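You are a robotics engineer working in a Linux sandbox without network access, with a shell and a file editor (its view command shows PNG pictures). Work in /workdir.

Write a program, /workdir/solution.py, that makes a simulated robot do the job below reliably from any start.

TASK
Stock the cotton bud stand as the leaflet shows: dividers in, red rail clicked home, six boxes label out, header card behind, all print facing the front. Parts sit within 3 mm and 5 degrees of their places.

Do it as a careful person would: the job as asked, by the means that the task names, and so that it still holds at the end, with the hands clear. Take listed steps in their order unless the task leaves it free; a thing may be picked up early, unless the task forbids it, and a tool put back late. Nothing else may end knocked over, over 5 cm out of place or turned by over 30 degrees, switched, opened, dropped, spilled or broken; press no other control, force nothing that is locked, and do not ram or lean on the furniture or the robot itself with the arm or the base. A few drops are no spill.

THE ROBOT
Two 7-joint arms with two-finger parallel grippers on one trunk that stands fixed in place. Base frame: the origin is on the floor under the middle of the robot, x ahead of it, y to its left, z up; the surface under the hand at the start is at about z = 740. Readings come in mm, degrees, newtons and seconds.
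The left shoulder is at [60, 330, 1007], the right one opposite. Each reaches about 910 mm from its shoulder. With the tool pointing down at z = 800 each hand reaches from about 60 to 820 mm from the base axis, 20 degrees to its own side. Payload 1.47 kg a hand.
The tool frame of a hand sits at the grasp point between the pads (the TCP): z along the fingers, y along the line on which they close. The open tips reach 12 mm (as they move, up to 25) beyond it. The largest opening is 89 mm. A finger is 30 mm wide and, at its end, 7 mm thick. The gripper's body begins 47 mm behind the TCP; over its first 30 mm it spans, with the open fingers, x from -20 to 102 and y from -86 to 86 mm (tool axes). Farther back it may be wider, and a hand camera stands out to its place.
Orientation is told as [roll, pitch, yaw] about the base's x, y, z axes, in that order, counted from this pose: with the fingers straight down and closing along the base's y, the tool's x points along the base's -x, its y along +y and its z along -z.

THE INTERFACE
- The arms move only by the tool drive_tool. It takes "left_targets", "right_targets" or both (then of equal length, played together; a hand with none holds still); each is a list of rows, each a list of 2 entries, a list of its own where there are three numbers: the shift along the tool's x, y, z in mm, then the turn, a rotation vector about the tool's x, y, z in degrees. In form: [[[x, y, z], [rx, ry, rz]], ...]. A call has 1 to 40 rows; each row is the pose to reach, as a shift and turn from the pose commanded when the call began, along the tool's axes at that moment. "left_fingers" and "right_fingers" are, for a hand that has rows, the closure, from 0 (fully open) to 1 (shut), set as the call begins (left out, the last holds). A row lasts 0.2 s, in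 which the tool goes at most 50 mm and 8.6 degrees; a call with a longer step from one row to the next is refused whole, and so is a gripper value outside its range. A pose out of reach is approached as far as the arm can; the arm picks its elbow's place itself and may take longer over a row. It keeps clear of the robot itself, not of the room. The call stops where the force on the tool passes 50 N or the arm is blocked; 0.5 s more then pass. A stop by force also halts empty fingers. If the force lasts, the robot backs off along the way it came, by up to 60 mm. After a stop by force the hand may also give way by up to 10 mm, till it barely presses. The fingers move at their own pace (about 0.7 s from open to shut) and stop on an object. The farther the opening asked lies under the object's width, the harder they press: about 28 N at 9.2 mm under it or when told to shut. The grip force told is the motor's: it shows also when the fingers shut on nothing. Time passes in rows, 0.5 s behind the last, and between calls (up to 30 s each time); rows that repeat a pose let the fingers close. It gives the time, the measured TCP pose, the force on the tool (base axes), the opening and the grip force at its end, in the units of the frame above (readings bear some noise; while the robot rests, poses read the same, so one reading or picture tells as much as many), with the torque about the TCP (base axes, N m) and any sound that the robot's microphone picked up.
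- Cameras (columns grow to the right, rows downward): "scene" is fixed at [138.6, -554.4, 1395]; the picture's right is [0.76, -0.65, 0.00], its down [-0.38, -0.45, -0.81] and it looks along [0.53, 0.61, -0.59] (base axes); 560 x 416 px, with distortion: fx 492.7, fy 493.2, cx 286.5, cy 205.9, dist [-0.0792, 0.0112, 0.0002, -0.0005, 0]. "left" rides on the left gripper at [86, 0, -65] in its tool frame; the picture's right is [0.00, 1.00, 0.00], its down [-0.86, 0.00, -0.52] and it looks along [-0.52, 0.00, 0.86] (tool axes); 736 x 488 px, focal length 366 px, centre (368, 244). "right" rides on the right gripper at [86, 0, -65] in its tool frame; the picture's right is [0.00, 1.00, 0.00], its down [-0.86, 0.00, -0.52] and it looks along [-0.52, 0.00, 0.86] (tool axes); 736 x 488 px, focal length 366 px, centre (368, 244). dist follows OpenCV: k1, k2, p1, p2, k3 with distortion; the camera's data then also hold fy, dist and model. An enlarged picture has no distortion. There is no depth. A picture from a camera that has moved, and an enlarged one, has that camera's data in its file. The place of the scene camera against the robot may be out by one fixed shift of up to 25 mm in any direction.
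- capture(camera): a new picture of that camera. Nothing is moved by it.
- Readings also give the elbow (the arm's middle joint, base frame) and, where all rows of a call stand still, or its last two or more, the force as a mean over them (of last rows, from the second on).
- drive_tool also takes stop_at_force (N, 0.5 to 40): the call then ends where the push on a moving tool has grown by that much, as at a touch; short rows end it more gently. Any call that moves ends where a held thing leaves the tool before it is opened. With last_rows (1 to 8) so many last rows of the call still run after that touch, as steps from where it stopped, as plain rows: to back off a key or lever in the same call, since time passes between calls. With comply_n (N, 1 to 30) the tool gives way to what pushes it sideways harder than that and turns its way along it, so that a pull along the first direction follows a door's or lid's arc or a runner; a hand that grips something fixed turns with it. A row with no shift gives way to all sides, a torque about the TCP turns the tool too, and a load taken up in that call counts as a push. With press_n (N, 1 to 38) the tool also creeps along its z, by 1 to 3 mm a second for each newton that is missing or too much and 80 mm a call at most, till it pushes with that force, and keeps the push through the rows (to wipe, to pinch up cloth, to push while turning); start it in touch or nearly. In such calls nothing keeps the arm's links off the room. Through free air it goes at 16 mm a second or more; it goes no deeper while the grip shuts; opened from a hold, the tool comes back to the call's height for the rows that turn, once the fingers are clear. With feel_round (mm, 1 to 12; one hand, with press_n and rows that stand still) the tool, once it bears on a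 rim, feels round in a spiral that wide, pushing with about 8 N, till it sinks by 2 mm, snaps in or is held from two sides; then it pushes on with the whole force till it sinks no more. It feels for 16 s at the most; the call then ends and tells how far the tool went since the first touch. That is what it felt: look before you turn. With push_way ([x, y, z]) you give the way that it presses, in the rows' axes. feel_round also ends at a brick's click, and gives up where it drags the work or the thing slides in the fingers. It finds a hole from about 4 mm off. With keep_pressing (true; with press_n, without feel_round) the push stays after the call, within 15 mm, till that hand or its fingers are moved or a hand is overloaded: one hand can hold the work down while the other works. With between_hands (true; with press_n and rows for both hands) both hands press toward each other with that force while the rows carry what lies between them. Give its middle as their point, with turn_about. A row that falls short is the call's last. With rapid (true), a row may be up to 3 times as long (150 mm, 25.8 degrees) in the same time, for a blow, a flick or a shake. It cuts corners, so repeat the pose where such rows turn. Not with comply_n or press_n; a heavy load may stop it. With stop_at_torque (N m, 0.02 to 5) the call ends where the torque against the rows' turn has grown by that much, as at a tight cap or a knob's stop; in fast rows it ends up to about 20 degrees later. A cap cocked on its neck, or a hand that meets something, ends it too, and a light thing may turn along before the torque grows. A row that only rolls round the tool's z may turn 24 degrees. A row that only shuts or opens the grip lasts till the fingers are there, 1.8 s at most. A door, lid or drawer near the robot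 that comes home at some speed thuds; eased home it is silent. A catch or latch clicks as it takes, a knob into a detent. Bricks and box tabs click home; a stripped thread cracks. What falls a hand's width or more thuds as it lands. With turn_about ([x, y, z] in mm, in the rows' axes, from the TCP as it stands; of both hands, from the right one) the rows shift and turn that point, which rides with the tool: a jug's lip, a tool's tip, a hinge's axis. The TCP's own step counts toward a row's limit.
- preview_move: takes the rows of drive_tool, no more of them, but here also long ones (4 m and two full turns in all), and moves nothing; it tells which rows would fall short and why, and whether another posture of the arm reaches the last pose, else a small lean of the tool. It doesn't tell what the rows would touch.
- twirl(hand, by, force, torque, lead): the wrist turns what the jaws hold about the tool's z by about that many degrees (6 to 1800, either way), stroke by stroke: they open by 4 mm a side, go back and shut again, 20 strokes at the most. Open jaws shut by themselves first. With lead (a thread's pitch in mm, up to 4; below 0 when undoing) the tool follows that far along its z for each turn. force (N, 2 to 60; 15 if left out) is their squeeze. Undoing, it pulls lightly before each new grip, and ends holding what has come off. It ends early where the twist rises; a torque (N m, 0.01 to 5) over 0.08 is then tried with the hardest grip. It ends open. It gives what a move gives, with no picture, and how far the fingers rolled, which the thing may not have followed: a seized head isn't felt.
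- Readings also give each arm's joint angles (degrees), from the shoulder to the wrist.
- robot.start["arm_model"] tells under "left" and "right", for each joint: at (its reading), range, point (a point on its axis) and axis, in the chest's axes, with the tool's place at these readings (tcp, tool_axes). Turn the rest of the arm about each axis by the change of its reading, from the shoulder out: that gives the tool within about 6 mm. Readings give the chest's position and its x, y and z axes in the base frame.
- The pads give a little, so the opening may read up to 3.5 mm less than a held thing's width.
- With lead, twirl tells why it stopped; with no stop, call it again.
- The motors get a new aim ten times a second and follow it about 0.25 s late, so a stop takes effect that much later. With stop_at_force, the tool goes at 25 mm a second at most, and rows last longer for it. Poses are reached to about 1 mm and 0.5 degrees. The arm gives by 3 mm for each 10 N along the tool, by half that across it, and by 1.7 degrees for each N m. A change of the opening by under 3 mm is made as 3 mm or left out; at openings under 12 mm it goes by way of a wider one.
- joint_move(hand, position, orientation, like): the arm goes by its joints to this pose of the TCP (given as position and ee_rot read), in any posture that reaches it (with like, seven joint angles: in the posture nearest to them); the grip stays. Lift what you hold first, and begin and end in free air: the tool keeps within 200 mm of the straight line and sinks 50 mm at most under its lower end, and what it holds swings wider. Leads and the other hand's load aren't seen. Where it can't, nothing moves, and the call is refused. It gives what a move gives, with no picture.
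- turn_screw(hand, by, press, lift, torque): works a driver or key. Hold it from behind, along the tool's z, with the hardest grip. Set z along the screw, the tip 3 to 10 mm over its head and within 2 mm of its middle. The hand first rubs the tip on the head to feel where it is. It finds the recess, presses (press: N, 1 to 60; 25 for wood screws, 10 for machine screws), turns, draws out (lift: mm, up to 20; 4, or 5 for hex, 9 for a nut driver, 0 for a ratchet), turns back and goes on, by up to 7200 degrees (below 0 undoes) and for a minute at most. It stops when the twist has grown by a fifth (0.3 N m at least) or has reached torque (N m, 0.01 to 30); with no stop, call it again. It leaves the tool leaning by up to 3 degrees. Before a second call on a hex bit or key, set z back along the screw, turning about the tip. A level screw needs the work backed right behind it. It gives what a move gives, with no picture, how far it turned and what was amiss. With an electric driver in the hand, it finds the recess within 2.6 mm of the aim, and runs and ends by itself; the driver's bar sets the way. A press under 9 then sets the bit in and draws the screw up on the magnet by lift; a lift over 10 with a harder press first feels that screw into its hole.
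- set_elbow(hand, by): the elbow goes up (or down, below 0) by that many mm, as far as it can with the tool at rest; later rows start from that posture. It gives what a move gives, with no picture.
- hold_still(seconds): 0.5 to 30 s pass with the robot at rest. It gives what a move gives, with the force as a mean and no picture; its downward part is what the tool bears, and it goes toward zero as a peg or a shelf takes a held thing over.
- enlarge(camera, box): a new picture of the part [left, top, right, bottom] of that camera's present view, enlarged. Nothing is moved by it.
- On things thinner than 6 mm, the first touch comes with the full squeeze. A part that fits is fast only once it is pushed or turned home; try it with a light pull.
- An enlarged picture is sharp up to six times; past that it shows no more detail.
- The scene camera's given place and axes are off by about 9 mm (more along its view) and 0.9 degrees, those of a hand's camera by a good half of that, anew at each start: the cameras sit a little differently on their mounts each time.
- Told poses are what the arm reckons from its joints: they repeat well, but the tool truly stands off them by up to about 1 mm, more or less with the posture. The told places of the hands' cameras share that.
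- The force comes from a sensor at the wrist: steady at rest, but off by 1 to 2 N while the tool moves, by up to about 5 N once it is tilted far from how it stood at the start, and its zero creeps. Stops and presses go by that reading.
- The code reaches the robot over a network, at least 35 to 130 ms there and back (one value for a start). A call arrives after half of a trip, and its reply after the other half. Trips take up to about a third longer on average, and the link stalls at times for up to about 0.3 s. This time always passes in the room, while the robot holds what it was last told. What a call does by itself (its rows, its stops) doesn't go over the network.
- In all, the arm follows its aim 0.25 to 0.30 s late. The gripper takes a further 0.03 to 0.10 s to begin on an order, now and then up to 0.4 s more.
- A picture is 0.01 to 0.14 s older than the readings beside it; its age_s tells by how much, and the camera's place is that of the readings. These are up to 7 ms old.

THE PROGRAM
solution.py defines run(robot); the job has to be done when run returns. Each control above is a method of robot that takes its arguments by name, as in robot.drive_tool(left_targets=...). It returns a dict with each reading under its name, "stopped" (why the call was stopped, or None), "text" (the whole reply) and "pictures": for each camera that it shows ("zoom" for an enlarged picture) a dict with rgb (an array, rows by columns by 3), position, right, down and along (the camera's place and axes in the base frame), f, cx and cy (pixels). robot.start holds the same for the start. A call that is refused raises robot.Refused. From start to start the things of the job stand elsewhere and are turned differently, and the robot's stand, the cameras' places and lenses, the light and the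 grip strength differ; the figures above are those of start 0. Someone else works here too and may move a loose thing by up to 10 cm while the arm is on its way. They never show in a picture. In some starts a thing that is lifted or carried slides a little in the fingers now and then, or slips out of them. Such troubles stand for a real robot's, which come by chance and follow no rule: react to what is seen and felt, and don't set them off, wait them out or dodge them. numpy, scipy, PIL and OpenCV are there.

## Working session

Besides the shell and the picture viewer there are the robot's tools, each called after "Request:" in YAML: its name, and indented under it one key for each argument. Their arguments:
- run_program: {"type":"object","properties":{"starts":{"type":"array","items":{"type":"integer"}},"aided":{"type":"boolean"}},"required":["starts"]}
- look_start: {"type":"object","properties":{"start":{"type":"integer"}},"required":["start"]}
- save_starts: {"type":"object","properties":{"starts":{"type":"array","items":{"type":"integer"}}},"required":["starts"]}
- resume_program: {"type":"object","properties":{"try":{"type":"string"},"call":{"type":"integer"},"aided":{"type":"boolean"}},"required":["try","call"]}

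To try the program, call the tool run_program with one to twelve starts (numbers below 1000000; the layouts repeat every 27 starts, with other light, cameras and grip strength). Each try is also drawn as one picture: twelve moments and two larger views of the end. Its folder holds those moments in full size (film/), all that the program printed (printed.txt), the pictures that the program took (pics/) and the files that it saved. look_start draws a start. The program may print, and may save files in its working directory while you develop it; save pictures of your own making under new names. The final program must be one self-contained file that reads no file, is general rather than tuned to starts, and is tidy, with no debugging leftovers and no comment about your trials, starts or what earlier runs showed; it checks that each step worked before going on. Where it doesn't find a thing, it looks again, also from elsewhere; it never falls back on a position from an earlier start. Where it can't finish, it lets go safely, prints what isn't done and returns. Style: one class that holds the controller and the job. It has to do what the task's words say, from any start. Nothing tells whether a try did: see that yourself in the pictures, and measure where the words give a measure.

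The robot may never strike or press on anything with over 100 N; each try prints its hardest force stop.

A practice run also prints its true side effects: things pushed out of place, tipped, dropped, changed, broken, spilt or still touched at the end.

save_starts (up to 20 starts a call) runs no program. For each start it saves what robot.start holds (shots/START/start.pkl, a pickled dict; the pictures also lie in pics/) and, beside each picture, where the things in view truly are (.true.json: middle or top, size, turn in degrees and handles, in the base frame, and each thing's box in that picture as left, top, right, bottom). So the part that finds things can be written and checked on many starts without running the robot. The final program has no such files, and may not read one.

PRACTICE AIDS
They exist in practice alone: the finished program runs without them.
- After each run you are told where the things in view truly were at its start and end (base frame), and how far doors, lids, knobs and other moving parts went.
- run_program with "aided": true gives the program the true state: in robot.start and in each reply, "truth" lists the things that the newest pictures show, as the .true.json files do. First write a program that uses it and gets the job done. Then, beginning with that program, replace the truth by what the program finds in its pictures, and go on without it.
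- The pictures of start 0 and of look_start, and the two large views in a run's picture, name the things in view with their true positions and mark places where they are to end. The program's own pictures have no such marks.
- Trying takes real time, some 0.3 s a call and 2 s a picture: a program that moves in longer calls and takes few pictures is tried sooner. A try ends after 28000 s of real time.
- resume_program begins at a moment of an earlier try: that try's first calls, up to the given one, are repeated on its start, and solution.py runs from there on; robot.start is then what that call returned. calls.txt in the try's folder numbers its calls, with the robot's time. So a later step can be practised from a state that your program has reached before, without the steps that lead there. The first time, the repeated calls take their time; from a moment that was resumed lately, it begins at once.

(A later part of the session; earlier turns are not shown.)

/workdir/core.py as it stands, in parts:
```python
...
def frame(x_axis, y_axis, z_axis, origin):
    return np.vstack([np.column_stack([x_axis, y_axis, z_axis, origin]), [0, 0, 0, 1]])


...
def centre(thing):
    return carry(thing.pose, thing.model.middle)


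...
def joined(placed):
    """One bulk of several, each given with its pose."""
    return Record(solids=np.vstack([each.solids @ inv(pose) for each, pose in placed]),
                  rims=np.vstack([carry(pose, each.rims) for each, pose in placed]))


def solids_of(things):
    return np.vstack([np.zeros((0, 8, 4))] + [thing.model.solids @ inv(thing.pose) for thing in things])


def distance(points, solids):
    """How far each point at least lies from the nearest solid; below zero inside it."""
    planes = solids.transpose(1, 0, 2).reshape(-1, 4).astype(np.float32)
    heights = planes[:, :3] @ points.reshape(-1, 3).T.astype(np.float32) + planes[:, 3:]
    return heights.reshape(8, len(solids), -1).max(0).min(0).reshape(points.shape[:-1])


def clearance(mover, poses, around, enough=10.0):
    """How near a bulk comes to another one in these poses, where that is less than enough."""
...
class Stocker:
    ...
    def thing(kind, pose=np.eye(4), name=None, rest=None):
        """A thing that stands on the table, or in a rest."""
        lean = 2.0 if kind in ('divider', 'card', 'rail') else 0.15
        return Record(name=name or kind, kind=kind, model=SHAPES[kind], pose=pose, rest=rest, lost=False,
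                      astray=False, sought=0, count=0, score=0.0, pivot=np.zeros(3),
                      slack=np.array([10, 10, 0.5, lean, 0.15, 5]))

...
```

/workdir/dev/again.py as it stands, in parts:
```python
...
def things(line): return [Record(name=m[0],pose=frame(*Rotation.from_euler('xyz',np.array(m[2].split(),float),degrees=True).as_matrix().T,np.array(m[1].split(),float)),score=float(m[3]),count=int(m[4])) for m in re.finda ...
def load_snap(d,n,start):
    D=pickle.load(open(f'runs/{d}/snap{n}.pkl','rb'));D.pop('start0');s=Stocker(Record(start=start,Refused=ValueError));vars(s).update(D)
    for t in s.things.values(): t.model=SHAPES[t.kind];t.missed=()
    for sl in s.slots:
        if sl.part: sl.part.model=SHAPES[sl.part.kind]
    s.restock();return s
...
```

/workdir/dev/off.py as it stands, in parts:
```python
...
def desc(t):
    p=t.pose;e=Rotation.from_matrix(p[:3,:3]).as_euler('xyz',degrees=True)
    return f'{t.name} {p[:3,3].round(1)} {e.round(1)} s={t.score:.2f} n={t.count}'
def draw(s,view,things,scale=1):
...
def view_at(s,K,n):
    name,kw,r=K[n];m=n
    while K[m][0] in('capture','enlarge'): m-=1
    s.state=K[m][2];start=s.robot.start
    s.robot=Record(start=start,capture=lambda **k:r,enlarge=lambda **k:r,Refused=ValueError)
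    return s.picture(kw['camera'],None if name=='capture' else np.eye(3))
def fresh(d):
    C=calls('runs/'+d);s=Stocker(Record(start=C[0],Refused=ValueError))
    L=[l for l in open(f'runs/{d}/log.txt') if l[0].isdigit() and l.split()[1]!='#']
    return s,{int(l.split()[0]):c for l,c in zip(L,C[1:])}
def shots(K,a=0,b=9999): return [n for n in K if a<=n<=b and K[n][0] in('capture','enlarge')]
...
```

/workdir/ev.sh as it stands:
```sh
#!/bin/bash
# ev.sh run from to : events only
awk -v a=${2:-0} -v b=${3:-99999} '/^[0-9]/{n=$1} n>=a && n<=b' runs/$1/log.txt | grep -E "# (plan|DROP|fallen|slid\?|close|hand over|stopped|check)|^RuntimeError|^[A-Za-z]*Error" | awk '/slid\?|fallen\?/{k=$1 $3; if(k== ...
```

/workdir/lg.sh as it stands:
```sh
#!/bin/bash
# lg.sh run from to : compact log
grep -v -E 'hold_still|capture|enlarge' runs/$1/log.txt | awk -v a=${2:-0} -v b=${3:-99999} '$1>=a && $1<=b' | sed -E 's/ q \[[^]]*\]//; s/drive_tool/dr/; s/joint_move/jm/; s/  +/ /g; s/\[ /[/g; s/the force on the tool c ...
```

```bash
cd /workdir && ./ev.sh 037_start45 330; ./ev.sh 037_start49 330 | head -12; ./ev.sh 037_start40 | sed -n '/slipped/,$p' | head -24; ls runs/037_start49/pics | tail -5
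```

```text
!! the box 4 slipped out of the fingers
353 # slid? [box 4 [727.3 164.4 739.2] [-0. -0. -89.3] s=0.47 n=363]
353 # fallen? [box 4 [868.1 280.5 759.7] [-88.9 -0.1 -87.5] s=0.92 n=1323]
!! no box can be brought to its place
!! no box can be brought to its place
!! no box can be brought to its place
!! no box can be brought to its place
!! no box can be brought to its place
!! no box can be brought to its place
!! no box can be brought to its place
338 # close look [box 3 [793.4 -160.6 740.7] [-0.1 -0. -63.4] s=0.95 n=152]
!! the box 3 slipped out of the fingers
367 # slid? [box 3 [714. -21.9 739.7] [-0. 0. -86.2] s=0.56 n=226]
367 # fallen? [box 3 [854. -122. 763.3] [-89.1 1.2 -61.6] s=0.92 n=1162]
!! the box 3 is not to be found
390 # slid? [box 3 [717. -11. 740.1] [0. 0. 93.3] s=0.84 n=113]
390 # fallen? [box 3 [690.9 17.2 908.2] [86.6 4.4 178.9] s=0.41 n=503]
!! the box 3 is not to be found
415 # slid? [box 3 [714.2 -13.3 738.4] [0.1 0. -86.4] s=0.48 n=420]
415 # fallen? [box 3 [801.8 18.6 834.6] [-119.5 -4.2 -95.9] s=0.44 n=433]
!! the box 3 is not to be found
435 # slid? [box 3 [718.4 -22. 740. ] [-0. -0. 89.3] s=0.36 n=171]
!! the box 5 slipped out of the fingers
235 # slid? [box 5 [601.7 261.9 739.9] [0.1 0.1 98. ] s=0.82 n=717]
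235 # fallen? [box 5 [432.4 104.7 761.3] [90.5 -0. -73.5] s=0.84 n=1399]
235 # plan box 5 right 8.43 34 76 [-3.71 8.9 38. -41.77 -100.84 100.84]
243 # close look [box 5 [432.4 104.8 761.7] [90.5 -0. -73.4] s=0.57 n=164]
252 # plan box 5 right 3.13 42 43 [2.41 0. 61.68 0. -140. 0. ]
!! the right hand did not get through
257 # plan box 5 right 3.25 42 43 [2.41 0. 61.68 169.14 0. -61.56]
264 # close look [box 5 [359. 58.1 793.5] [94.9 -90. -3.2] s=0.00 n=155]
!! the box 5 is not where it was
290 # slid? [box 5 [507.9 111.4 739.9] [-0.2 -0. 93.9] s=0.31 n=1408]
290 # fallen? [box 5 [326.1 -111.6 795.7] [-37. -89. 133.9] s=0.53 n=882]
!! the box 5 is not to be found
314 # slid? [box 5 [497.7 -4.4 739.3] [0. 0. -85.7] s=0.29 n=1462]
314 # fallen? [box 5 [321.2 -118.9 792.5] [88.5 -88.8 8.6] s=0.44 n=984]
!! the box 5 is not to be found
337 # slid? [box 5 [509.6 87.6 739.6] [-0. 0. 94.2] s=0.38 n=873]
337 # fallen? [box 5 [334. -118. 792.7] [-63.3 -89.7 160.4] s=0.79 n=863]
337 # plan box 5 right 3.12 42 43 [2.41 0. 61.68 0. -140. 0. ]
345 # close look [box 5 [341.2 -116.8 793.3] [-62.8 -89.8 154.8] s=0.83 n=173]
361 # stopped 1.16 [-0.27 0.31 1.15 0.04 -0.2 -0.16]
366 # check [box 5 [701.5 16. 806.9] [0.1 -0.2 -88.8] s=0.87 n=345] [-0.22 -0.41 0.79 -0.06 -0.2 -0.28] 2.38
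366 # plan box 6 left 0.92 42 43 [0. 0. 57.44 180. 0. 0. ]
374 # close look [box 6 [611.4 263.2 739.6] [-0.3 0. 93.3] s=0.12 n=161]
533_right.png
536_right.json
536_right.png
539_right.json
539_right.png
```

```bash
cd /workdir && W=250 ./lg.sh 037_start45 318 333 | grep -v Trace; W=250 ./lg.sh 037_start49 331 344 | grep -v Trace;  W=220 ./lg.sh 037_start40 249 262 | grep -v Trace
```

```text
318 dr right t 581.1 [581.0, 147.8, 888.8] [-8.1, -14.5, 93.1] F [-0.3, -1.0, 0.5] w 57.2 0.0 
319 jm right t 582.9 [513.1, -203.0, 1072.8] [15.0, -25.0, 39.0] F [-0.3, -1.3, 1.0] w 57.2 0.0 
320 dr right t 584.6 [513.2, -203.1, 1072.5] [15.0, -24.9, 39.0] F [0.1, -1.6, 0.4] w 88.8 0.0 
321 dr left t 586.2 [515.3, 298.1, 1076.1] [-18.3, -23.2, -34.8] F [-0.8, -0.5, 0.1] w 64.8 0.3 
322 jm left t 589.1 [680.9, 311.5, 1007.4] [15.1, -0.1, -154.0] F [-0.9, 0.2, 0.0] w 64.8 0.1 
323 jm left t 592.0 [802.5, 284.9, 877.1] [-10.0, -0.1, 89.6] F [-0.4, 0.3, -0.1] w 64.8 0.0 
324 dr left t 593.0 [802.3, 284.7, 860.4] [-10.0, -0.1, 89.7] F [-0.5, 0.0, -0.2] w 64.8 0.1 
326 # close look [box 4 [812.5 283.9 740.5] [-0.1 -0. -90.1] s=0.89 n=190]
327 dr left t 595.2 [801.3, 283.9, 860.7] [-10.0, -0.1, 89.7] F [-0.4, 0.1, -0.2] w 64.8 0.0 
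328 dr left t 599.3 [813.3, 283.9, 798.3] [-10.0, -0.1, 89.7] F [-0.3, 0.2, 0.0] w 64.8 0.0 
329 dr left t 600.8 [813.0, 283.6, 798.2] [-9.9, -0.1, 89.7] F [-0.2, 0.0, 0.0] w 48.9 0.6 stopped in row 3 (left hand): the held thing left the tool; the comman 
330 dr left t 602.2 [812.9, 283.8, 800.3] [-9.9, -0.1, 89.7] F [-0.7, 0.2, 2.7] w 44.3 14.3 
331 dr left t 603.6 [812.8, 283.4, 813.1] [-10.0, 0.0, 89.7] F [0.1, -0.1, 1.2] w 46.7 18.6 stopped in row 3 (left hand): the held thing left the tool; the comman 
333 dr left t 608.9 [812.6, 283.8, 872.9] [-10.0, 0.0, 89.7] F [-1.0, -0.1, -0.7] w 46.7 17.5 
331 jm left t 587.4 [538.2, 344.6, 1073.1] [-20.4, -22.5, -32.3] F [-0.7, 0.4, -0.6] w 65.2 0.1 
332 dr left t 588.8 [538.3, 344.6, 1073.0] [-20.4, -22.5, -32.3] F [-0.7, 0.5, -0.6] w 88.7 0.0 
333 dr right t 590.3 [517.5, -164.1, 1089.9] [12.6, -24.7, 40.5] F [-0.1, -0.2, -1.5] w 64.7 0.1 
334 jm right t 591.8 [674.3, -158.1, 1020.8] [-5.9, -16.4, 80.9] F [-0.3, -0.3, -1.2] w 64.7 0.0 
335 jm right t 594.1 [779.7, -156.9, 876.9] [-10.0, 0.2, 116.7] F [-0.1, -0.7, -0.9] w 64.7 0.0 
336 dr right t 596.0 [779.2, -157.4, 860.8] [-10.0, 0.2, 116.7] F [0.0, -0.6, -0.8] w 64.7 0.1 
338 # close look [box 3 [793.4 -160.6 740.7] [-0.1 -0. -63.4] s=0.95 n=152]
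339 dr right t 598.2 [780.5, -156.9, 862.1] [-10.1, 0.2, 116.7] F [0.0, -0.6, -1.0] w 64.7 0.0 
340 dr right t 602.3 [789.9, -152.6, 798.6] [-10.0, 0.2, 116.7] F [-0.1, -0.7, -0.7] w 64.7 0.0 
341 dr right t 603.4 [790.3, -152.5, 800.2] [-10.0, 0.2, 116.7] F [-0.8, -1.1, 1.7] w 44.7 8.8 stopped in row 2 (right hand): the held thing left the tool; the comma 
342 dr right t 604.9 [790.0, -152.6, 800.3] [-9.9, 0.2, 116.7] F [-0.5, -0.9, -0.5] w 44.4 14.5 
343 dr right t 606.2 [790.0, -152.5, 812.6] [-10.0, 0.2, 116.8] F [-0.3, -0.5, -0.4] w 46.7 14.6 stopped in row 3 (right hand): the held thing left the tool; the comma 
249 dr right t 425.2 [350.7, 20.1, 811.7] [-0.1, -45.0, 1.7] F [0.0, 0.1, -0.3] w 76.0 18.9 
250 dr right t 428.5 [350.8, 20.1, 790.5] [0.0, -45.0, 1.5] F [-0.2, -0.2, 0.8] w 76.0 18.7 stopped in row 14 (right hand): TOUCH
251 dr right t 429.9 [350.8, 20.2, 790.5] [0.0, -45.0, 1.5] F [-0.2, -0.3, 0.1] w 88.4 0.1 
252 dr right t 432.5 [316.9, 19.1, 824.4] [0.0, -45.0, 1.5] F [-0.2, -0.1, 0.4] w 88.4 0.0 
252 # plan box 5 right 3.13 42 43 [2.41 0. 61.68 0. -140. 0. ]
253 dr right t 435.8 [317.2, 19.1, 824.5] [0.1, -45.0, 1.5] F [0.1, 0.0, 0.6] w 76.0 26.8 
254 dr right t 438.4 [290.1, -71.5, 824.7] [0.1, -45.2, 1.5] F [0.5, 1.0, 2.7] w 76.0 26.6 
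255 jm right t 439.8 [290.5, -108.8, 813.2] [1.9, -38.6, -22.4] F [0.7, -0.2, 0.2] w 65.2 0.0 stopped (right hand): the held thing left the tool; the commanded pose 
257 dr right t 445.0 [289.5, -106.3, 873.8] [1.9, -38.6, -21.7] F [0.2, 0.2, 0.3] w 65.2 0.0 
257 # plan box 5 right 3.25 42 43 [2.41 0. 61.68 169.14 0. -61.56]
258 dr right t 448.1 [289.6, -106.5, 873.9] [1.9, -38.6, -21.7] F [0.0, -0.2, 0.2] w 65.2 0.1 
259 jm right t 449.8 [224.9, -145.4, 820.5] [-14.0, -4.6, -37.8] F [0.0, -0.3, 0.2] w 65.2 0.2 
260 jm right t 451.5 [224.0, -96.4, 820.2] [-12.9, 27.6, -62.6] F [0.5, -0.3, 0.4] w 65.2 0.1 
261 jm right t 453.2 [333.3, -83.8, 837.4] [0.0, 49.8, -88.2] F [-0.1, 0.2, 0.4] w 65.2 0.1 
262 dr right t 454.7 [361.5, -52.3, 836.3] [0.0, 49.7, -88.1] F [0.0, 0.1, 0.2] w 65.2 0.1 
```

```bash
cd /workdir && for e in 031_start21:270 034_start63:291 035_start28:205 035_start28:323 035_start54:221 036_start28:412 036_start28:450 036_start36:330 036_start36:539 037_start40:209 037_start41:226; do r=${e%:*}; n=${e#*:}; echo -n "$e "; grep -E "^($((n-1))|$n|$((n+2))) +drive" runs/$r/log.txt | sed -E 's/.* F (\[[^]]*\]) w ([0-9.]+ [0-9.]+) (.{0,16}).*/\1 w \2 \3 |/' | tr '\n' ' '; echo; done; grep -h "held thing left" runs/03*/log.txt | grep -o -E "w [0-9.]+ [0-9.]+" | sort | uniq -c | awk '{printf "%s/%s ", $3,$4}'; grep -h -m1 -o "the held thing left.*" runs/037_start45/log.txt | cut -c1-400; grep -A3 "^331 " runs/037_start45/calls.txt | cut -c1-300
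```

```text
031_start21:270 [0.1, -0.3, -1.1] w 42.9 16.7   | [0.8, -0.4, 0.0] w 38.3 0.1 stopped in row 1 | [0.2, -0.4, -0.3] w 38.3 0.1   | 
034_start63:291 [-0.3, -0.3, 0.5] w 42.8 15.5   | [-0.3, -0.2, -0.1] w 36.7 0.0 stopped in row 5 | [0.1, 0.0, -0.5] w 40.0 0.0   | 
035_start28:205 [0.2, 0.1, -0.5] w 42.8 18.8   | [0.2, 0.5, 0.1] w 38.8 0.0 stopped in row 8 | [0.0, 0.2, 0.0] w 38.8 0.0   | 
035_start28:323 [0.0, 0.2, -1.0] w 42.8 17.1   | [-0.2, 0.3, -0.2] w 38.4 0.1 stopped in row 4 | [-0.1, 0.2, -0.4] w 38.4 0.1   | 
035_start54:221 [0.0, -0.1, -1.4] w 43.2 18.8   | [-0.2, 0.0, -0.5] w 37.5 0.0 stopped in row 8 | [-0.2, 0.1, -0.6] w 37.5 0.1   | 
036_start28:412 [0.1, -0.1, -1.3] w 42.8 16.6   | [-0.1, -0.2, -0.4] w 38.4 0.0 stopped in row 1 | [-0.2, -0.1, -0.1] w 38.4 0.0   | 
036_start28:450 [0.2, 0.0, -1.1] w 76.0 16.5   | [0.1, 0.1, -0.4] w 71.6 0.1 stopped in row 1 | [0.4, -0.1, -0.1] w 71.6 0.0   | 
036_start36:330 [-0.3, 0.0, -0.8] w 42.8 16.8   | [-0.4, 0.1, -0.1] w 38.9 0.1 stopped in row 7 | [-0.2, 0.0, 0.2] w 38.9 0.0   | 
036_start36:539 [0.0, 0.0, -0.2] w 42.8 16.5   | [-0.1, -0.5, 0.6] w 38.9 0.0 stopped in row 1 | [0.0, -0.4, 0.8] w 38.9 0.1   | 
037_start40:209 [0.2, 0.0, -0.5] w 42.9 16.4   | [-0.2, 0.2, 0.4] w 38.9 0.1 stopped in row 6 | [0.1, 0.3, 0.6] w 38.9 0.1   | 
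037_start41:226 [-0.1, 0.4, -0.8] w 42.8 16.7   | [-0.5, 0.1, 0.2] w 38.8 0.1 stopped in row 7 | [0.0, 0.4, 0.1] w 38.8 0.2   | 
36.7/0.0 37.5/0.0 38.3/0.1 38.4/0.0 38.4/0.1 38.8/0.0 38.8/0.1 38.9/0.0 38.9/0.1 43.2/1.1 44.7/8.8 44.9/2.7 46.4/0.6 46.5/0.5 46.7/0.5 46.7/14.6 46.7/18.6 48.3/0.3 48.9/0.6 50.0/0.8 65.2/0.0 71.6/0.1 the held thing left the tool; the comman 
331 603.6 s drive_tool
332 605.7 s hold_still
333 608.9 s drive_tool
334 610.6 s drive_tool
```

```bash
cd /workdir && export OMP_NUM_THREADS=1 OPENBLAS_NUM_THREADS=1; cat > t5.py <<'E'
from dev.again import *
d='037_start49'
s0,K=fresh(d);s=load_snap(d,343,s0.robot.start)
N=shots(K,343,367);V=[view_at(s,K,n) for n in N];L=s.things['leaflet'];print(desc(L),desc(s.things['stand']))
b=s.thing('box',frame(*Rotation.from_euler('xyz',[-89.1,1.2,-61.6],degrees=True).as_matrix().T,(854,-122,763.3)))
print(clearance(b.model,[b.pose],joined([(L.model,L.pose)])),distance(centre(b),solids_of([L])))
cv2.imwrite('o.png',np.vstack([np.hstack([draw(s,v,[L,b]) for v in V[i:i+2]]) for i in(0,2)]))
E
python t5.py
```

```text
Traceback (most recent call last):
  File "/workdir/t5.py", line 3, in <module>
    s0,K=fresh(d);s=load_snap(d,343,s0.robot.start)
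                    ~~~~~~~~~^^^^^^^^^^^^^^^^^^^^^^
  File "/workdir/dev/again.py", line 7, in load_snap
    D=pickle.load(open(f'runs/{d}/snap{n}.pkl','rb'));D.pop('start0');s=Stocker(Record(start=start,Refused=ValueError));vars(s).update(D)
                  ~~~~^^^^^^^^^^^^^^^^^^^^^^^^^^^^^^
FileNotFoundError: [Errno 2] No such file or directory: 'runs/037_start49/snap343.pkl'
```

View /workdir/o.png

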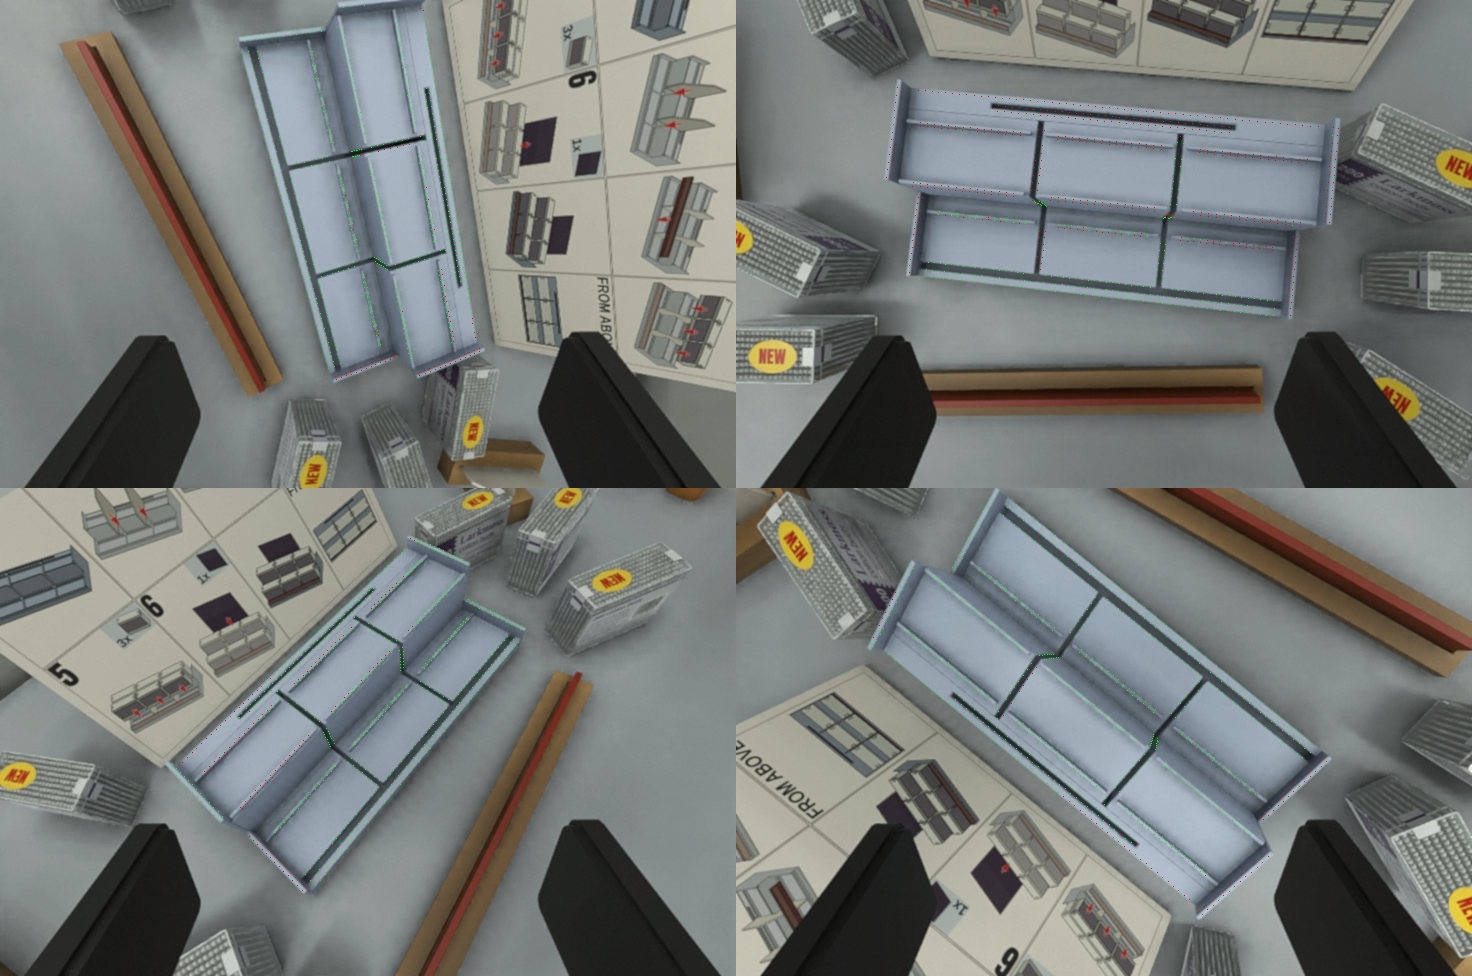

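```bash
cd /workdir && ls && wc -l src/*.py && cat src/a_shapes.py
```

```text
build.py
core.py
dev
ev.sh
lay.png
lay.py
lg.sh
m.png
m2.png
m3.png
o.png
o1
o2
old
p
pics
res.sh
runs
shots
solution.py
src
start0
t.py
t2.py
t3.py
t4.py
t5.py
t6.py
tab.py
   390 src/a_shapes.py
   349 src/b_motion.py
   225 src/c_vision.py
   188 src/d_finding.py
   204 src/e_planning.py
   298 src/f_hands.py
   285 src/g_mending.py
   132 src/h_job.py
  2071 total
"""Stocks the cotton bud stand: dividers, price rail, six boxes, header card.

Things are found by fitting models of their edges to the hand cameras' pictures; the stand serves
to calibrate those cameras. Grasps and paths are planned against a model of everything in view.
While one hand puts a part in, the other one watches it from the side.

Poses are 4 x 4 matrices in mm. A thing's own frame lies in the middle of its underside, with x
along its length, y toward its back and z up.
"""
import heapq
from contextlib import suppress
from functools import lru_cache
from itertools import chain, combinations, islice, product
from types import SimpleNamespace as Record

import cv2
import numpy as np
from scipy import ndimage
from scipy.spatial import ConvexHull, KDTree
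from scipy.spatial.transform import Rotation

X, Y, Z = np.eye(3)
HANDS = ('left', 'right')
OTHER = {'left': 'right', 'right': 'left'}
SIDE = {'left': 1, 'right': -1}
TABLE = 740.0
TOOL_DOWN = np.diag([-1.0, 1.0, -1.0])
FULL_OPENING = 88.7
COLUMN, WRIST_REACH, UTMOST_REACH = 165.0, 641.0, 647.0

# Heights and ledges in the stand's frame.
LOW_FLOOR, HIGH_FLOOR, RIB = 18.0, 66.0, 6.0
DIVIDER_SEAT, RAIL_SEAT, CARD_SEAT = 6.0, 6.0, 36.0
LANE = 115.0
GROOVE_Y, CARD_Y = -70.3, 71.3
REST_SLOT = 20.0
LIFT = {'divider': 32, 'rail': 20, 'box': 14, 'card': 32}
RUB = {'divider': 1.6, 'rail': 2.2, 'card': 3.0}

# How far a fit may move a camera (mm, degrees), or a thing that may lie anyhow.
FIXED, LOOSE = (1e-3, 1e-3), (1.0, 0.15)
FREE = np.full(6, 4.0)

# Ways in which the colour falls across an edge, from its inside to its outside.
GREY = np.array([1, 1, 1]) / 3
DARK = -GREY
YELLOW = np.array([0.4, 0.4, -0.8])
RED = np.array([0.8, -1.6, 0.8])
WOOD = np.array([0.9, 0.0, -0.9])
ANY = np.zeros(3)


def shift(x=0.0, y=0.0, z=0.0):
    return np.array([[1, 0, 0, x], [0, 1, 0, y], [0, 0, 1, z], [0, 0, 0, 1]], float)


def turn(axis, degrees, about=(0.0, 0.0, 0.0)):
    pose = shift()
    pose[:3, :3] = cv2.Rodrigues(np.radians(degrees) * np.asarray(axis, float))[0]
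    pose[:3, 3] = about - pose[:3, :3] @ about
    return pose


def frame(x_axis, y_axis, z_axis, origin):
    return np.vstack([np.column_stack([x_axis, y_axis, z_axis, origin]), [0, 0, 0, 1]])


def inv(pose):
    return np.linalg.inv(pose)


def carry(pose, points):
    return (pose[:3, :3] @ np.transpose(points)).T + pose[:3, 3]


def unit(vectors):
    return vectors / (np.linalg.norm(vectors, axis=-1, keepdims=True) + 1e-12)


def to_step(pose):
    """A pose as six numbers: its shift and its rotation vector in degrees."""
    return np.concatenate([pose[:3, 3], np.degrees(cv2.Rodrigues(pose[:3, :3])[0].ravel())])


def from_step(step):
    return shift(*step[:3]) @ turn(step[3:], 1.0)


def roll_pitch_yaw(tool):
    turned = tool[:3, :3] @ TOOL_DOWN
    yaw = np.degrees(np.arctan2(turned[1, 0], turned[0, 0]))
    rest = turn(Z, -yaw)[:3, :3] @ turned
    return np.r_[np.degrees(np.arctan2([-rest[1, 2], -rest[2, 0]], [rest[1, 1], rest[0, 0]])), yaw]


def gap(a, b):
    """How far two poses lie apart, in mm and in degrees."""
    step = to_step(inv(a) @ b)
    return np.linalg.norm(step[:3]), np.linalg.norm(step[3:])


def between(a, b, mm, degrees):
    """Poses on the straight way from a to b, the last one being b."""
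    step = to_step(inv(a) @ b)
    count = int(max(np.linalg.norm(step[:3]) / mm, np.linalg.norm(step[3:]) / degrees)) + 1
    return [a @ from_step(step * k / count) for k in range(1, count + 1)]


def levelled(pose):
    """The nearest pose that stands upright on the table."""
    return shift(*pose[:2, 3], TABLE) @ turn(Z, np.degrees(np.arctan2(pose[1, 0], pose[0, 0])))


def upright(pose):
    """The pose of a plate that no longer leans to either face."""
    return pose @ turn(X, -np.degrees(np.arctan2(pose[2, 1], pose[2, 2])))


def moved(thing, move=np.eye(4), **changes):
    """A copy of a thing, or of any record with a pose."""
    return Record(**{**vars(thing), 'pose': move @ thing.pose, **changes})


def centre(thing):
    return carry(thing.pose, thing.model.middle)


def block(xs, ys, zs):
    return np.array(list(product(xs, ys, zs)), float)


def grid(span, step):
    steps = np.arange(-round(span / step), round(span / step) + 1) * step
    return np.array(list(product(steps, steps)), float)


def bulk(bodies, spacing):
    """Convex bodies, given by their corners, as eight planes each and as points along their edges."""
    solids, rims = [], []
    for corners in bodies:
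        planes = ConvexHull(corners).equations
        planes = planes[np.unique(planes.round(3) + 0.0, axis=0, return_index=True)[1]]
        solids.append(np.resize(planes, (8, 4)))
        on = np.abs(corners @ planes[:, :3].T + planes[:, 3]) < 1e-3
        for (a, on_a), (b, on_b) in combinations(zip(corners, on), 2):
            if (on_a & on_b).sum() > 1:
                rims.append(np.linspace(a, b, int(np.linalg.norm(b - a) / spacing) + 2))
    return Record(solids=np.array(solids), rims=np.unique(np.vstack(rims).round(2), axis=0))


def joined(placed):
    """One bulk of several, each given with its pose."""
    return Record(solids=np.vstack([each.solids @ inv(pose) for each, pose in placed]),
                  rims=np.vstack([carry(pose, each.rims) for each, pose in placed]))


def solids_of(things):
    return np.vstack([np.zeros((0, 8, 4))] + [thing.model.solids @ inv(thing.pose) for thing in things])


def distance(points, solids):
    """How far each point at least lies from the nearest solid; below zero inside it."""
    planes = solids.transpose(1, 0, 2).reshape(-1, 4).astype(np.float32)
    heights = planes[:, :3] @ points.reshape(-1, 3).T.astype(np.float32) + planes[:, 3:]
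    return heights.reshape(8, len(solids), -1).max(0).min(0).reshape(points.shape[:-1])


def clearance(mover, poses, around, enough=10.0):
    """How near a bulk comes to another one in these poses, where that is less than enough."""
    placed = np.vstack([carry(pose, mover.rims) for pose in poses])
    low, high = placed.min(0) - enough, placed.max(0) + enough
    normals = around.solids[..., :3]
    apart = (normals @ (low + high) - np.abs(normals) @ (high - low)) / 2 + around.solids[..., 3]
    solids = around.solids[(apart < 0).all(1)]
    rims = around.rims[((around.rims > low) & (around.rims < high)).all(1)]
    least = min(distance(placed, solids).min(), enough) if len(solids) else enough
    if len(rims) and least > 0:
        least = min(least, distance(np.vstack([carry(inv(pose), rims) for pose in poses]), mover.solids).min())
    return least


def hidden(points, eye, solids):
    """Which points a solid hides from the eye."""
    planes = solids.transpose(1, 0, 2).reshape(-1, 4)
    start = (planes[:, :3] @ points.T + planes[:, 3:] + 0.3).astype(np.float32)
    rate = (planes[:, :3] @ eye + planes[:, 3] + 0.3).astype(np.float32)[:, None] - start
    crossing = -start / np.where(np.abs(rate) < 1e-6, 1e-6, rate)
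    enters = np.where(rate < 0, crossing, 0).reshape(8, len(solids), len(points)).max(0)
    leaves = np.where(rate < 0, 1, crossing).reshape(8, len(solids), len(points)).min(0)
    return (np.maximum(enters, 0) < np.minimum(leaves, 1)).any(0)


def edge(a, b, outward, colour=GREY, sides=(ANY, ANY), ridge=False):
    """A line on a thing: a step in colour, or a ridge; sides are the normals of the faces that meet in it."""
    return Record(a=np.array(a, float), b=np.array(b, float), outward=outward, colour=colour,
                  sides=sides, ridge=ridge)


def imprint(points, beside, normal, colour):
    """Print on a face: at its points there is more of a colour than at those moved beside them."""
    return Record(points=np.vstack([points, points + beside]), normal=normal, colour=colour)


def shape(bodies, edges, spacing, prints=(), **more):
    """A kind of thing: its convex bodies, its print, and points along the edges that a picture shows."""
    owners, points = [], []
    for line in edges:
        count = max(1, round(np.linalg.norm(line.b - line.a) / spacing))
        owners += [line] * count
        points += [line.a + (line.b - line.a) * (k + 0.5) / count for k in range(count)]
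    columns = {name: np.array([getattr(line, name) for line in owners])
               for name in ('outward', 'colour', 'sides', 'ridge')}
    lines = np.array([(e.a, e.b) for e in edges if np.linalg.norm(e.b - e.a) > 27])
    return Record(corners=bodies[0], middle=bodies[0].mean(0), points=np.array(points), lines=lines,
                  along=unit(np.array([e.b - e.a for e in owners])), prints=prints,
                  **vars(bulk(bodies, 6)), **columns, **more)


def plate(outline, thickness, colour, spacing, **more):
    """A shape that has this outline in x and z, given counterclockwise, all through its y."""
    ring = np.array([[x, 0, z] for x, z in outline], float)
    normals = unit(np.cross(Y, np.roll(ring, -1, 0) - ring))
    half, edges = Y * thickness / 2, []
    for a, b, normal, before in zip(ring, np.roll(ring, -1, 0), normals, np.roll(normals, 1, 0)):
        edges.append(edge(a - half, a + half, normal + before, colour, (normal, before)))
        for s in (1, -1):
            edges.append(edge(a + s * half, b + s * half, normal + s * Y, colour, (normal, s * Y)))
    return shape([np.vstack([ring - half, ring + half])], edges, spacing, thickness=thickness, **more)


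def slab(length, thickness, height, colour, spacing, **more):
    outline = [(-length / 2, 0), (length / 2, 0), (length / 2, height), (-length / 2, height)]
    return plate(outline, thickness, colour, spacing, **more)


def stand_shape():
    low, high = LOW_FLOOR, HIGH_FLOOR
    bodies = [block((-174.5, 174.5), (-80.5, 80.5), (0, low)),
              block((-174.5, 174.5), (-1.4, 80.5), (0, high))]
    edges = [edge((-169, -73.9, low), (169, -73.9, low), Y),
             edge((-169, -80.5, low), (169, -80.5, low), -Y),
             edge((-99, 69.1, high), (99, 69.1, high), Y),
             edge((-99, 73.55, high), (99, 73.55, high), -Y),
             edge((-169, 80.5, high), (169, 80.5, high), Y)]
    for s in (1, -1):
        for x, outward in ((55.0 * s, s * X), (60.05 * s, -s * X)):
            edges += [edge((x, -65, low), (x, -22, low), outward),
                      edge((x, -1.4, low + 3), (x, -1.4, high - 3), outward),
                      edge((x, 3, high), (x, 47, high), outward),
                      edge((x, 53, high), (x, 61, high), outward)]
        edges += [edge((56.5 * s, 62.3, high), (58.5 * s, 62.3, high), -Y),
                  edge((100.5 * s, 70.5, high), (100.5 * s, 72.2, high), -s * X)]
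        for front, back, top in ((-80.5, -1.4, low + 14), (-1.4, 80.5, high + 14)):
            bodies.append(block((170.7 * s, 174.5 * s), (front, back), (0, top)))
            for x, outward in ((174.5 * s, s * X), (170.7 * s, -s * X)):
                edges.append(edge((x, front + 1, top), (x, back - 2, top), outward))
    for lane in (-LANE, 0, LANE):
        edges.append(edge((lane - 53, -66.65, low), (lane + 53, -66.65, low), -Y))
        for y, top in ((-18.75, low + RIB), (-0.15, high + RIB), (49.9, high + RIB)):
            for s in (1, -1):
                edges.append(edge((lane - 45, y + 1.3 * s, top), (lane + 45, y + 1.3 * s, top), s * Y))
    for y, top in ((-18.75, low + RIB), (-0.15, high + RIB), (49.9, high + RIB)):
        bodies.append(block((-170, 170), (y - 1.2, y + 1.2), (0, top)))
    return shape(bodies, edges, 6)


def box_shape():
    """A box is clear; it is known by its lid's rim, sticker and tabs, and by its labels."""
    top, edges = 76.0, []
    for s in (1, -1):
        edges += [edge((-50, 21 * s, top), (50, 21 * s, top), s * Y, ridge=True),
                  edge((-50, 21.3 * s, 0.3), (50, 21.3 * s, 0.3), s * Y - Z, ANY),
                  edge((-36 - 14 * s, 21.5 * s, 63.5), (50, 21.5 * s, 63.5), Z),
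                  edge((-36 - 14 * s, 21.5 * s, 15), (50, 21.5 * s, 15), -Z),
                  edge((45 * s, -6, top), (45 * s, 6, top), -s * X),
                  edge((53.5 * s, -6, 66.5), (53.5 * s, 6, 66.5), Z, DARK, ridge=True),
                  edge((53.5 * s, -6, 57.5), (53.5 * s, 6, 57.5), -Z),
                  edge((53.5 * s, -19, 0), (53.5 * s, 19, 0), s * X - Z, ANY)]
        for t in (1, -1):
            edges += [edge((53 * s, 9 * t, top), (53 * s, 19 * t, top), s * X, ridge=True),
                      edge((46 * s, 7 * t, top), (51 * s, 7 * t, top), t * Y),
                      edge((53.3 * s, 21.3 * t, 20), (53.3 * s, 21.3 * t, 62), s * X + t * Y, ANY, (s * X, t * Y))]
    for y, left, right, low, high in ((-21.5, -52, -24, 15, 63.5), (21.5, -43.6, -12.3, 29.4, 46.3)):
        edges += [edge((left + 2, y, z), (right - 2, y, z), way * Z, DARK) for z, way in ((low, -1), (high, 1))]
        edges += [edge((x, y, low + 2), (x, y, high - 2), way * X, DARK) for x, way in ((left, -1), (right, 1))]
    angles = np.linspace(0, 2 * np.pi, 41)
    oval = np.column_stack([20 + 20.05 * np.cos(angles), 13.05 * np.sin(angles), 0 * angles + top])
    edges += [edge(a, b, unit(np.cross(b - a, Z)), YELLOW) for a, b in zip(oval, oval[1:])]
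    prints = [imprint(block(np.arange(8, 33, 3), np.arange(-8, 9, 4), [top]), -40 * X, Z, YELLOW),
              imprint(block(np.arange(-48, -27, 3), [-21.5], np.arange(19, 61, 4)), 76 * X, -Y, DARK),
              imprint(block(np.arange(-41, -14, 2), [21.5], np.arange(32, 45, 4)), 56 * X, Y, DARK)]
    return shape([block((-53.5, 53.5), (-21.5, 21.5), (0, top))], edges, 3.5, prints, thickness=43.0)


def leaflet_shape():
    corners = np.array([(-210, -96.5, 0), (210, -96.5, 0), (210, 38, 265), (-210, 38, 265)], float)
    edges = [edge(a, b, unit(a + b - 2 * corners.mean(0)))
             for a, b in zip(corners, np.roll(corners, -1, 0))]
    return shape([np.vstack([corners, corners[:2] * (1, -1, 1)])], edges, 12)


SHAPES = {
    'stand': stand_shape(),
    'box': box_shape(),
    'leaflet': leaflet_shape(),
    'divider': plate([(-63.5, 0), (63.5, 0), (63.5, 105), (10, 105), (-63.5, 50)], 4, ANY, 4),
    'rail': slab(338, 6, 32, RED, 6, prints=[
        imprint(block(x + np.arange(-32, 33, 4), [-3], (20, 23, 26)), -15 * Z, -Y, GREY) for x in (-112, 0, 112)]),
    'card': slab(200, 4, 190, DARK, 7, prints=[
        imprint(block(np.arange(-70, 71, 2), [-2], (157, 160, 163)), -130 * Z, -Y, GREY)]),
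    'divider rest': slab(150, 50, 30, WOOD, 6),
    'rail rest': slab(360, 40, 14, WOOD, 10),
    'card rest': slab(220, 75, 30, WOOD, 8),
}
BODY_CORNERS = np.vstack([block((-22, 22), (-52, 52), [-47]), [(110, 0, -58)]])
FOREARM = bulk([block((-55, 405), (-55, 55), (-55, 55))], 25)


def stocked(parts):
    """The shape of the stand with parts in it, each given by its shape and its pose in the stand."""
    placed = [(SHAPES['stand'], np.eye(4))] + parts
    whole = {**vars(SHAPES['stand']), **vars(joined(placed))}
    whole['points'] = np.vstack([carry(pose, each.points) for each, pose in placed])
    for name in ('outward', 'along', 'sides'):
        whole[name] = np.concatenate([getattr(each, name) @ pose[:3, :3].T for each, pose in placed])
    for name in ('colour', 'ridge'):
        whole[name] = np.concatenate([getattr(each, name) for each, _ in placed])
    return Record(**whole)


def fingertip(opening):
    """How far the tips reach beyond the TCP."""
    return np.sqrt(55.0 ** 2 - (opening / 2 - 8.5) ** 2) - 30


@lru_cache(None)
def gripper(opening, stub=0):
    """The hand's bulk in the tool frame, fingers first, without the last stub mm of their tips."""
    pad, tip = opening / 2, fingertip(opening)
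    swing = np.arcsin((pad - 8.5) / 55) + np.radians(26.5)
    knuckle = 35 + 56 * np.sin(swing), 56 * np.cos(swing) - 91
    fingers = []
    for half, profile in (
            (15, [(pad, tip - stub), (pad + 7, tip - stub), (pad + 7, tip - 8), (pad, tip - 8)]),
            (15, [(pad, tip - 8), (pad + 14, tip - 8), (pad + 14, tip - 42), (pad, tip - 42)]),
            (15, [(pad, tip - 42), (pad + 14, tip - 42), (pad + 33, tip - 57), (pad + 33, tip - 66),
                  (pad, tip - 66)]),
            (7, [(pad + 33, tip - 57), knuckle, (50, -95), (pad, tip - 66)])):
        for s in (1, -1):
            fingers.append(np.array([(x, y * s, z) for x in (-half, half) for y, z in profile]))
    body = [np.vstack([block((-22, 22), (-52, 52), [-47]), block((-38, 38), (-52, 52), (-95, -160))]),
            np.vstack([block((70, 110), (-15, 15), (-58, -102)), block([35], (-15, 15), (-112, -138))]),
            block((-58, -35), (-25, 25), (-82, -122)),
            block((-42, 42), (-42, 42), (-160, -280))]
    return bulk(fingers + body, 16)


@lru_cache(None)
def grasps(kind, anyhow=False):
    """Ways to pinch a part: the tool's pose in the part's frame, the width held, and a cost.

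    The fingers take the faces and come from above. Anyhow, they come from all sides, and they may
    also take the upper and the lower edge; the divider's edges only near its low end.
    """
    model, found = SHAPES[kind], []
    middle, size = model.rims.mean(0) * (1, 0, 1), np.ptp(model.corners, axis=0).max()
    rims = bulk([model.corners], 1).rims
    pad = block(np.arange(-13.5, 14, 3), [0], np.arange(-37, 0, 2))
    tilts = np.array([8, 15, 22, 30, 40, 50, 60, 65, 70, 75, 80, 90])
    tilts = np.arange(0, 360, 15) if anyhow else np.r_[0, tilts, -tilts]
    edgewise = turn(Y, -18.4 * (kind == 'divider')) @ turn(X, 90)
    for closing, tilt, across in product([np.eye(4), edgewise][:1 + anyhow], tilts, range(-12, 13, 1 + anyhow)):
        axes = closing @ turn(Y, tilt) @ frame(*TOOL_DOWN, 0 * X)
        ray = middle + across * size / 24 * axes[:3, 0] + np.outer(np.arange(-220, 220, 0.25), axes[:3, 2])
        inside = ray[distance(ray, model.solids) <= 0]
        depths = (10, 12, 15, 18, 26, 34, 42) + (model.thickness - 0.5,) * (closing is edgewise)
        for entry, depth in product(inside[:1], depths):
            tips = shift(*entry) @ axes @ shift(z=depth)
            touched = pad[distance(carry(tips, pad), model.solids) <= 0]
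            own = carry(inv(tips), rims)
            held = own[(np.abs(own[:, 0]) < 15) & (own[:, 2] < 0), 1]
            if len(touched) < (20 if closing is edgewise else 28) or not len(held) or np.ptp(held) > 80:
                continue
            width = round(np.ptp(held))
            lever = np.linalg.norm((carry(tips, touched.mean(0)) - middle) * (1, anyhow, anyhow))
            cost = lever / np.sqrt(touched.var(0).sum()) / 4 + 45 / len(touched) + 20 / depth
            for spin in (0, 180):
                tool = tips @ shift(0, (held.max() + held.min()) / 2, -fingertip(width)) @ turn(Z, spin)
                found.append(Record(tool=tool, depth=depth, width=width, cost=cost))
    return found
```

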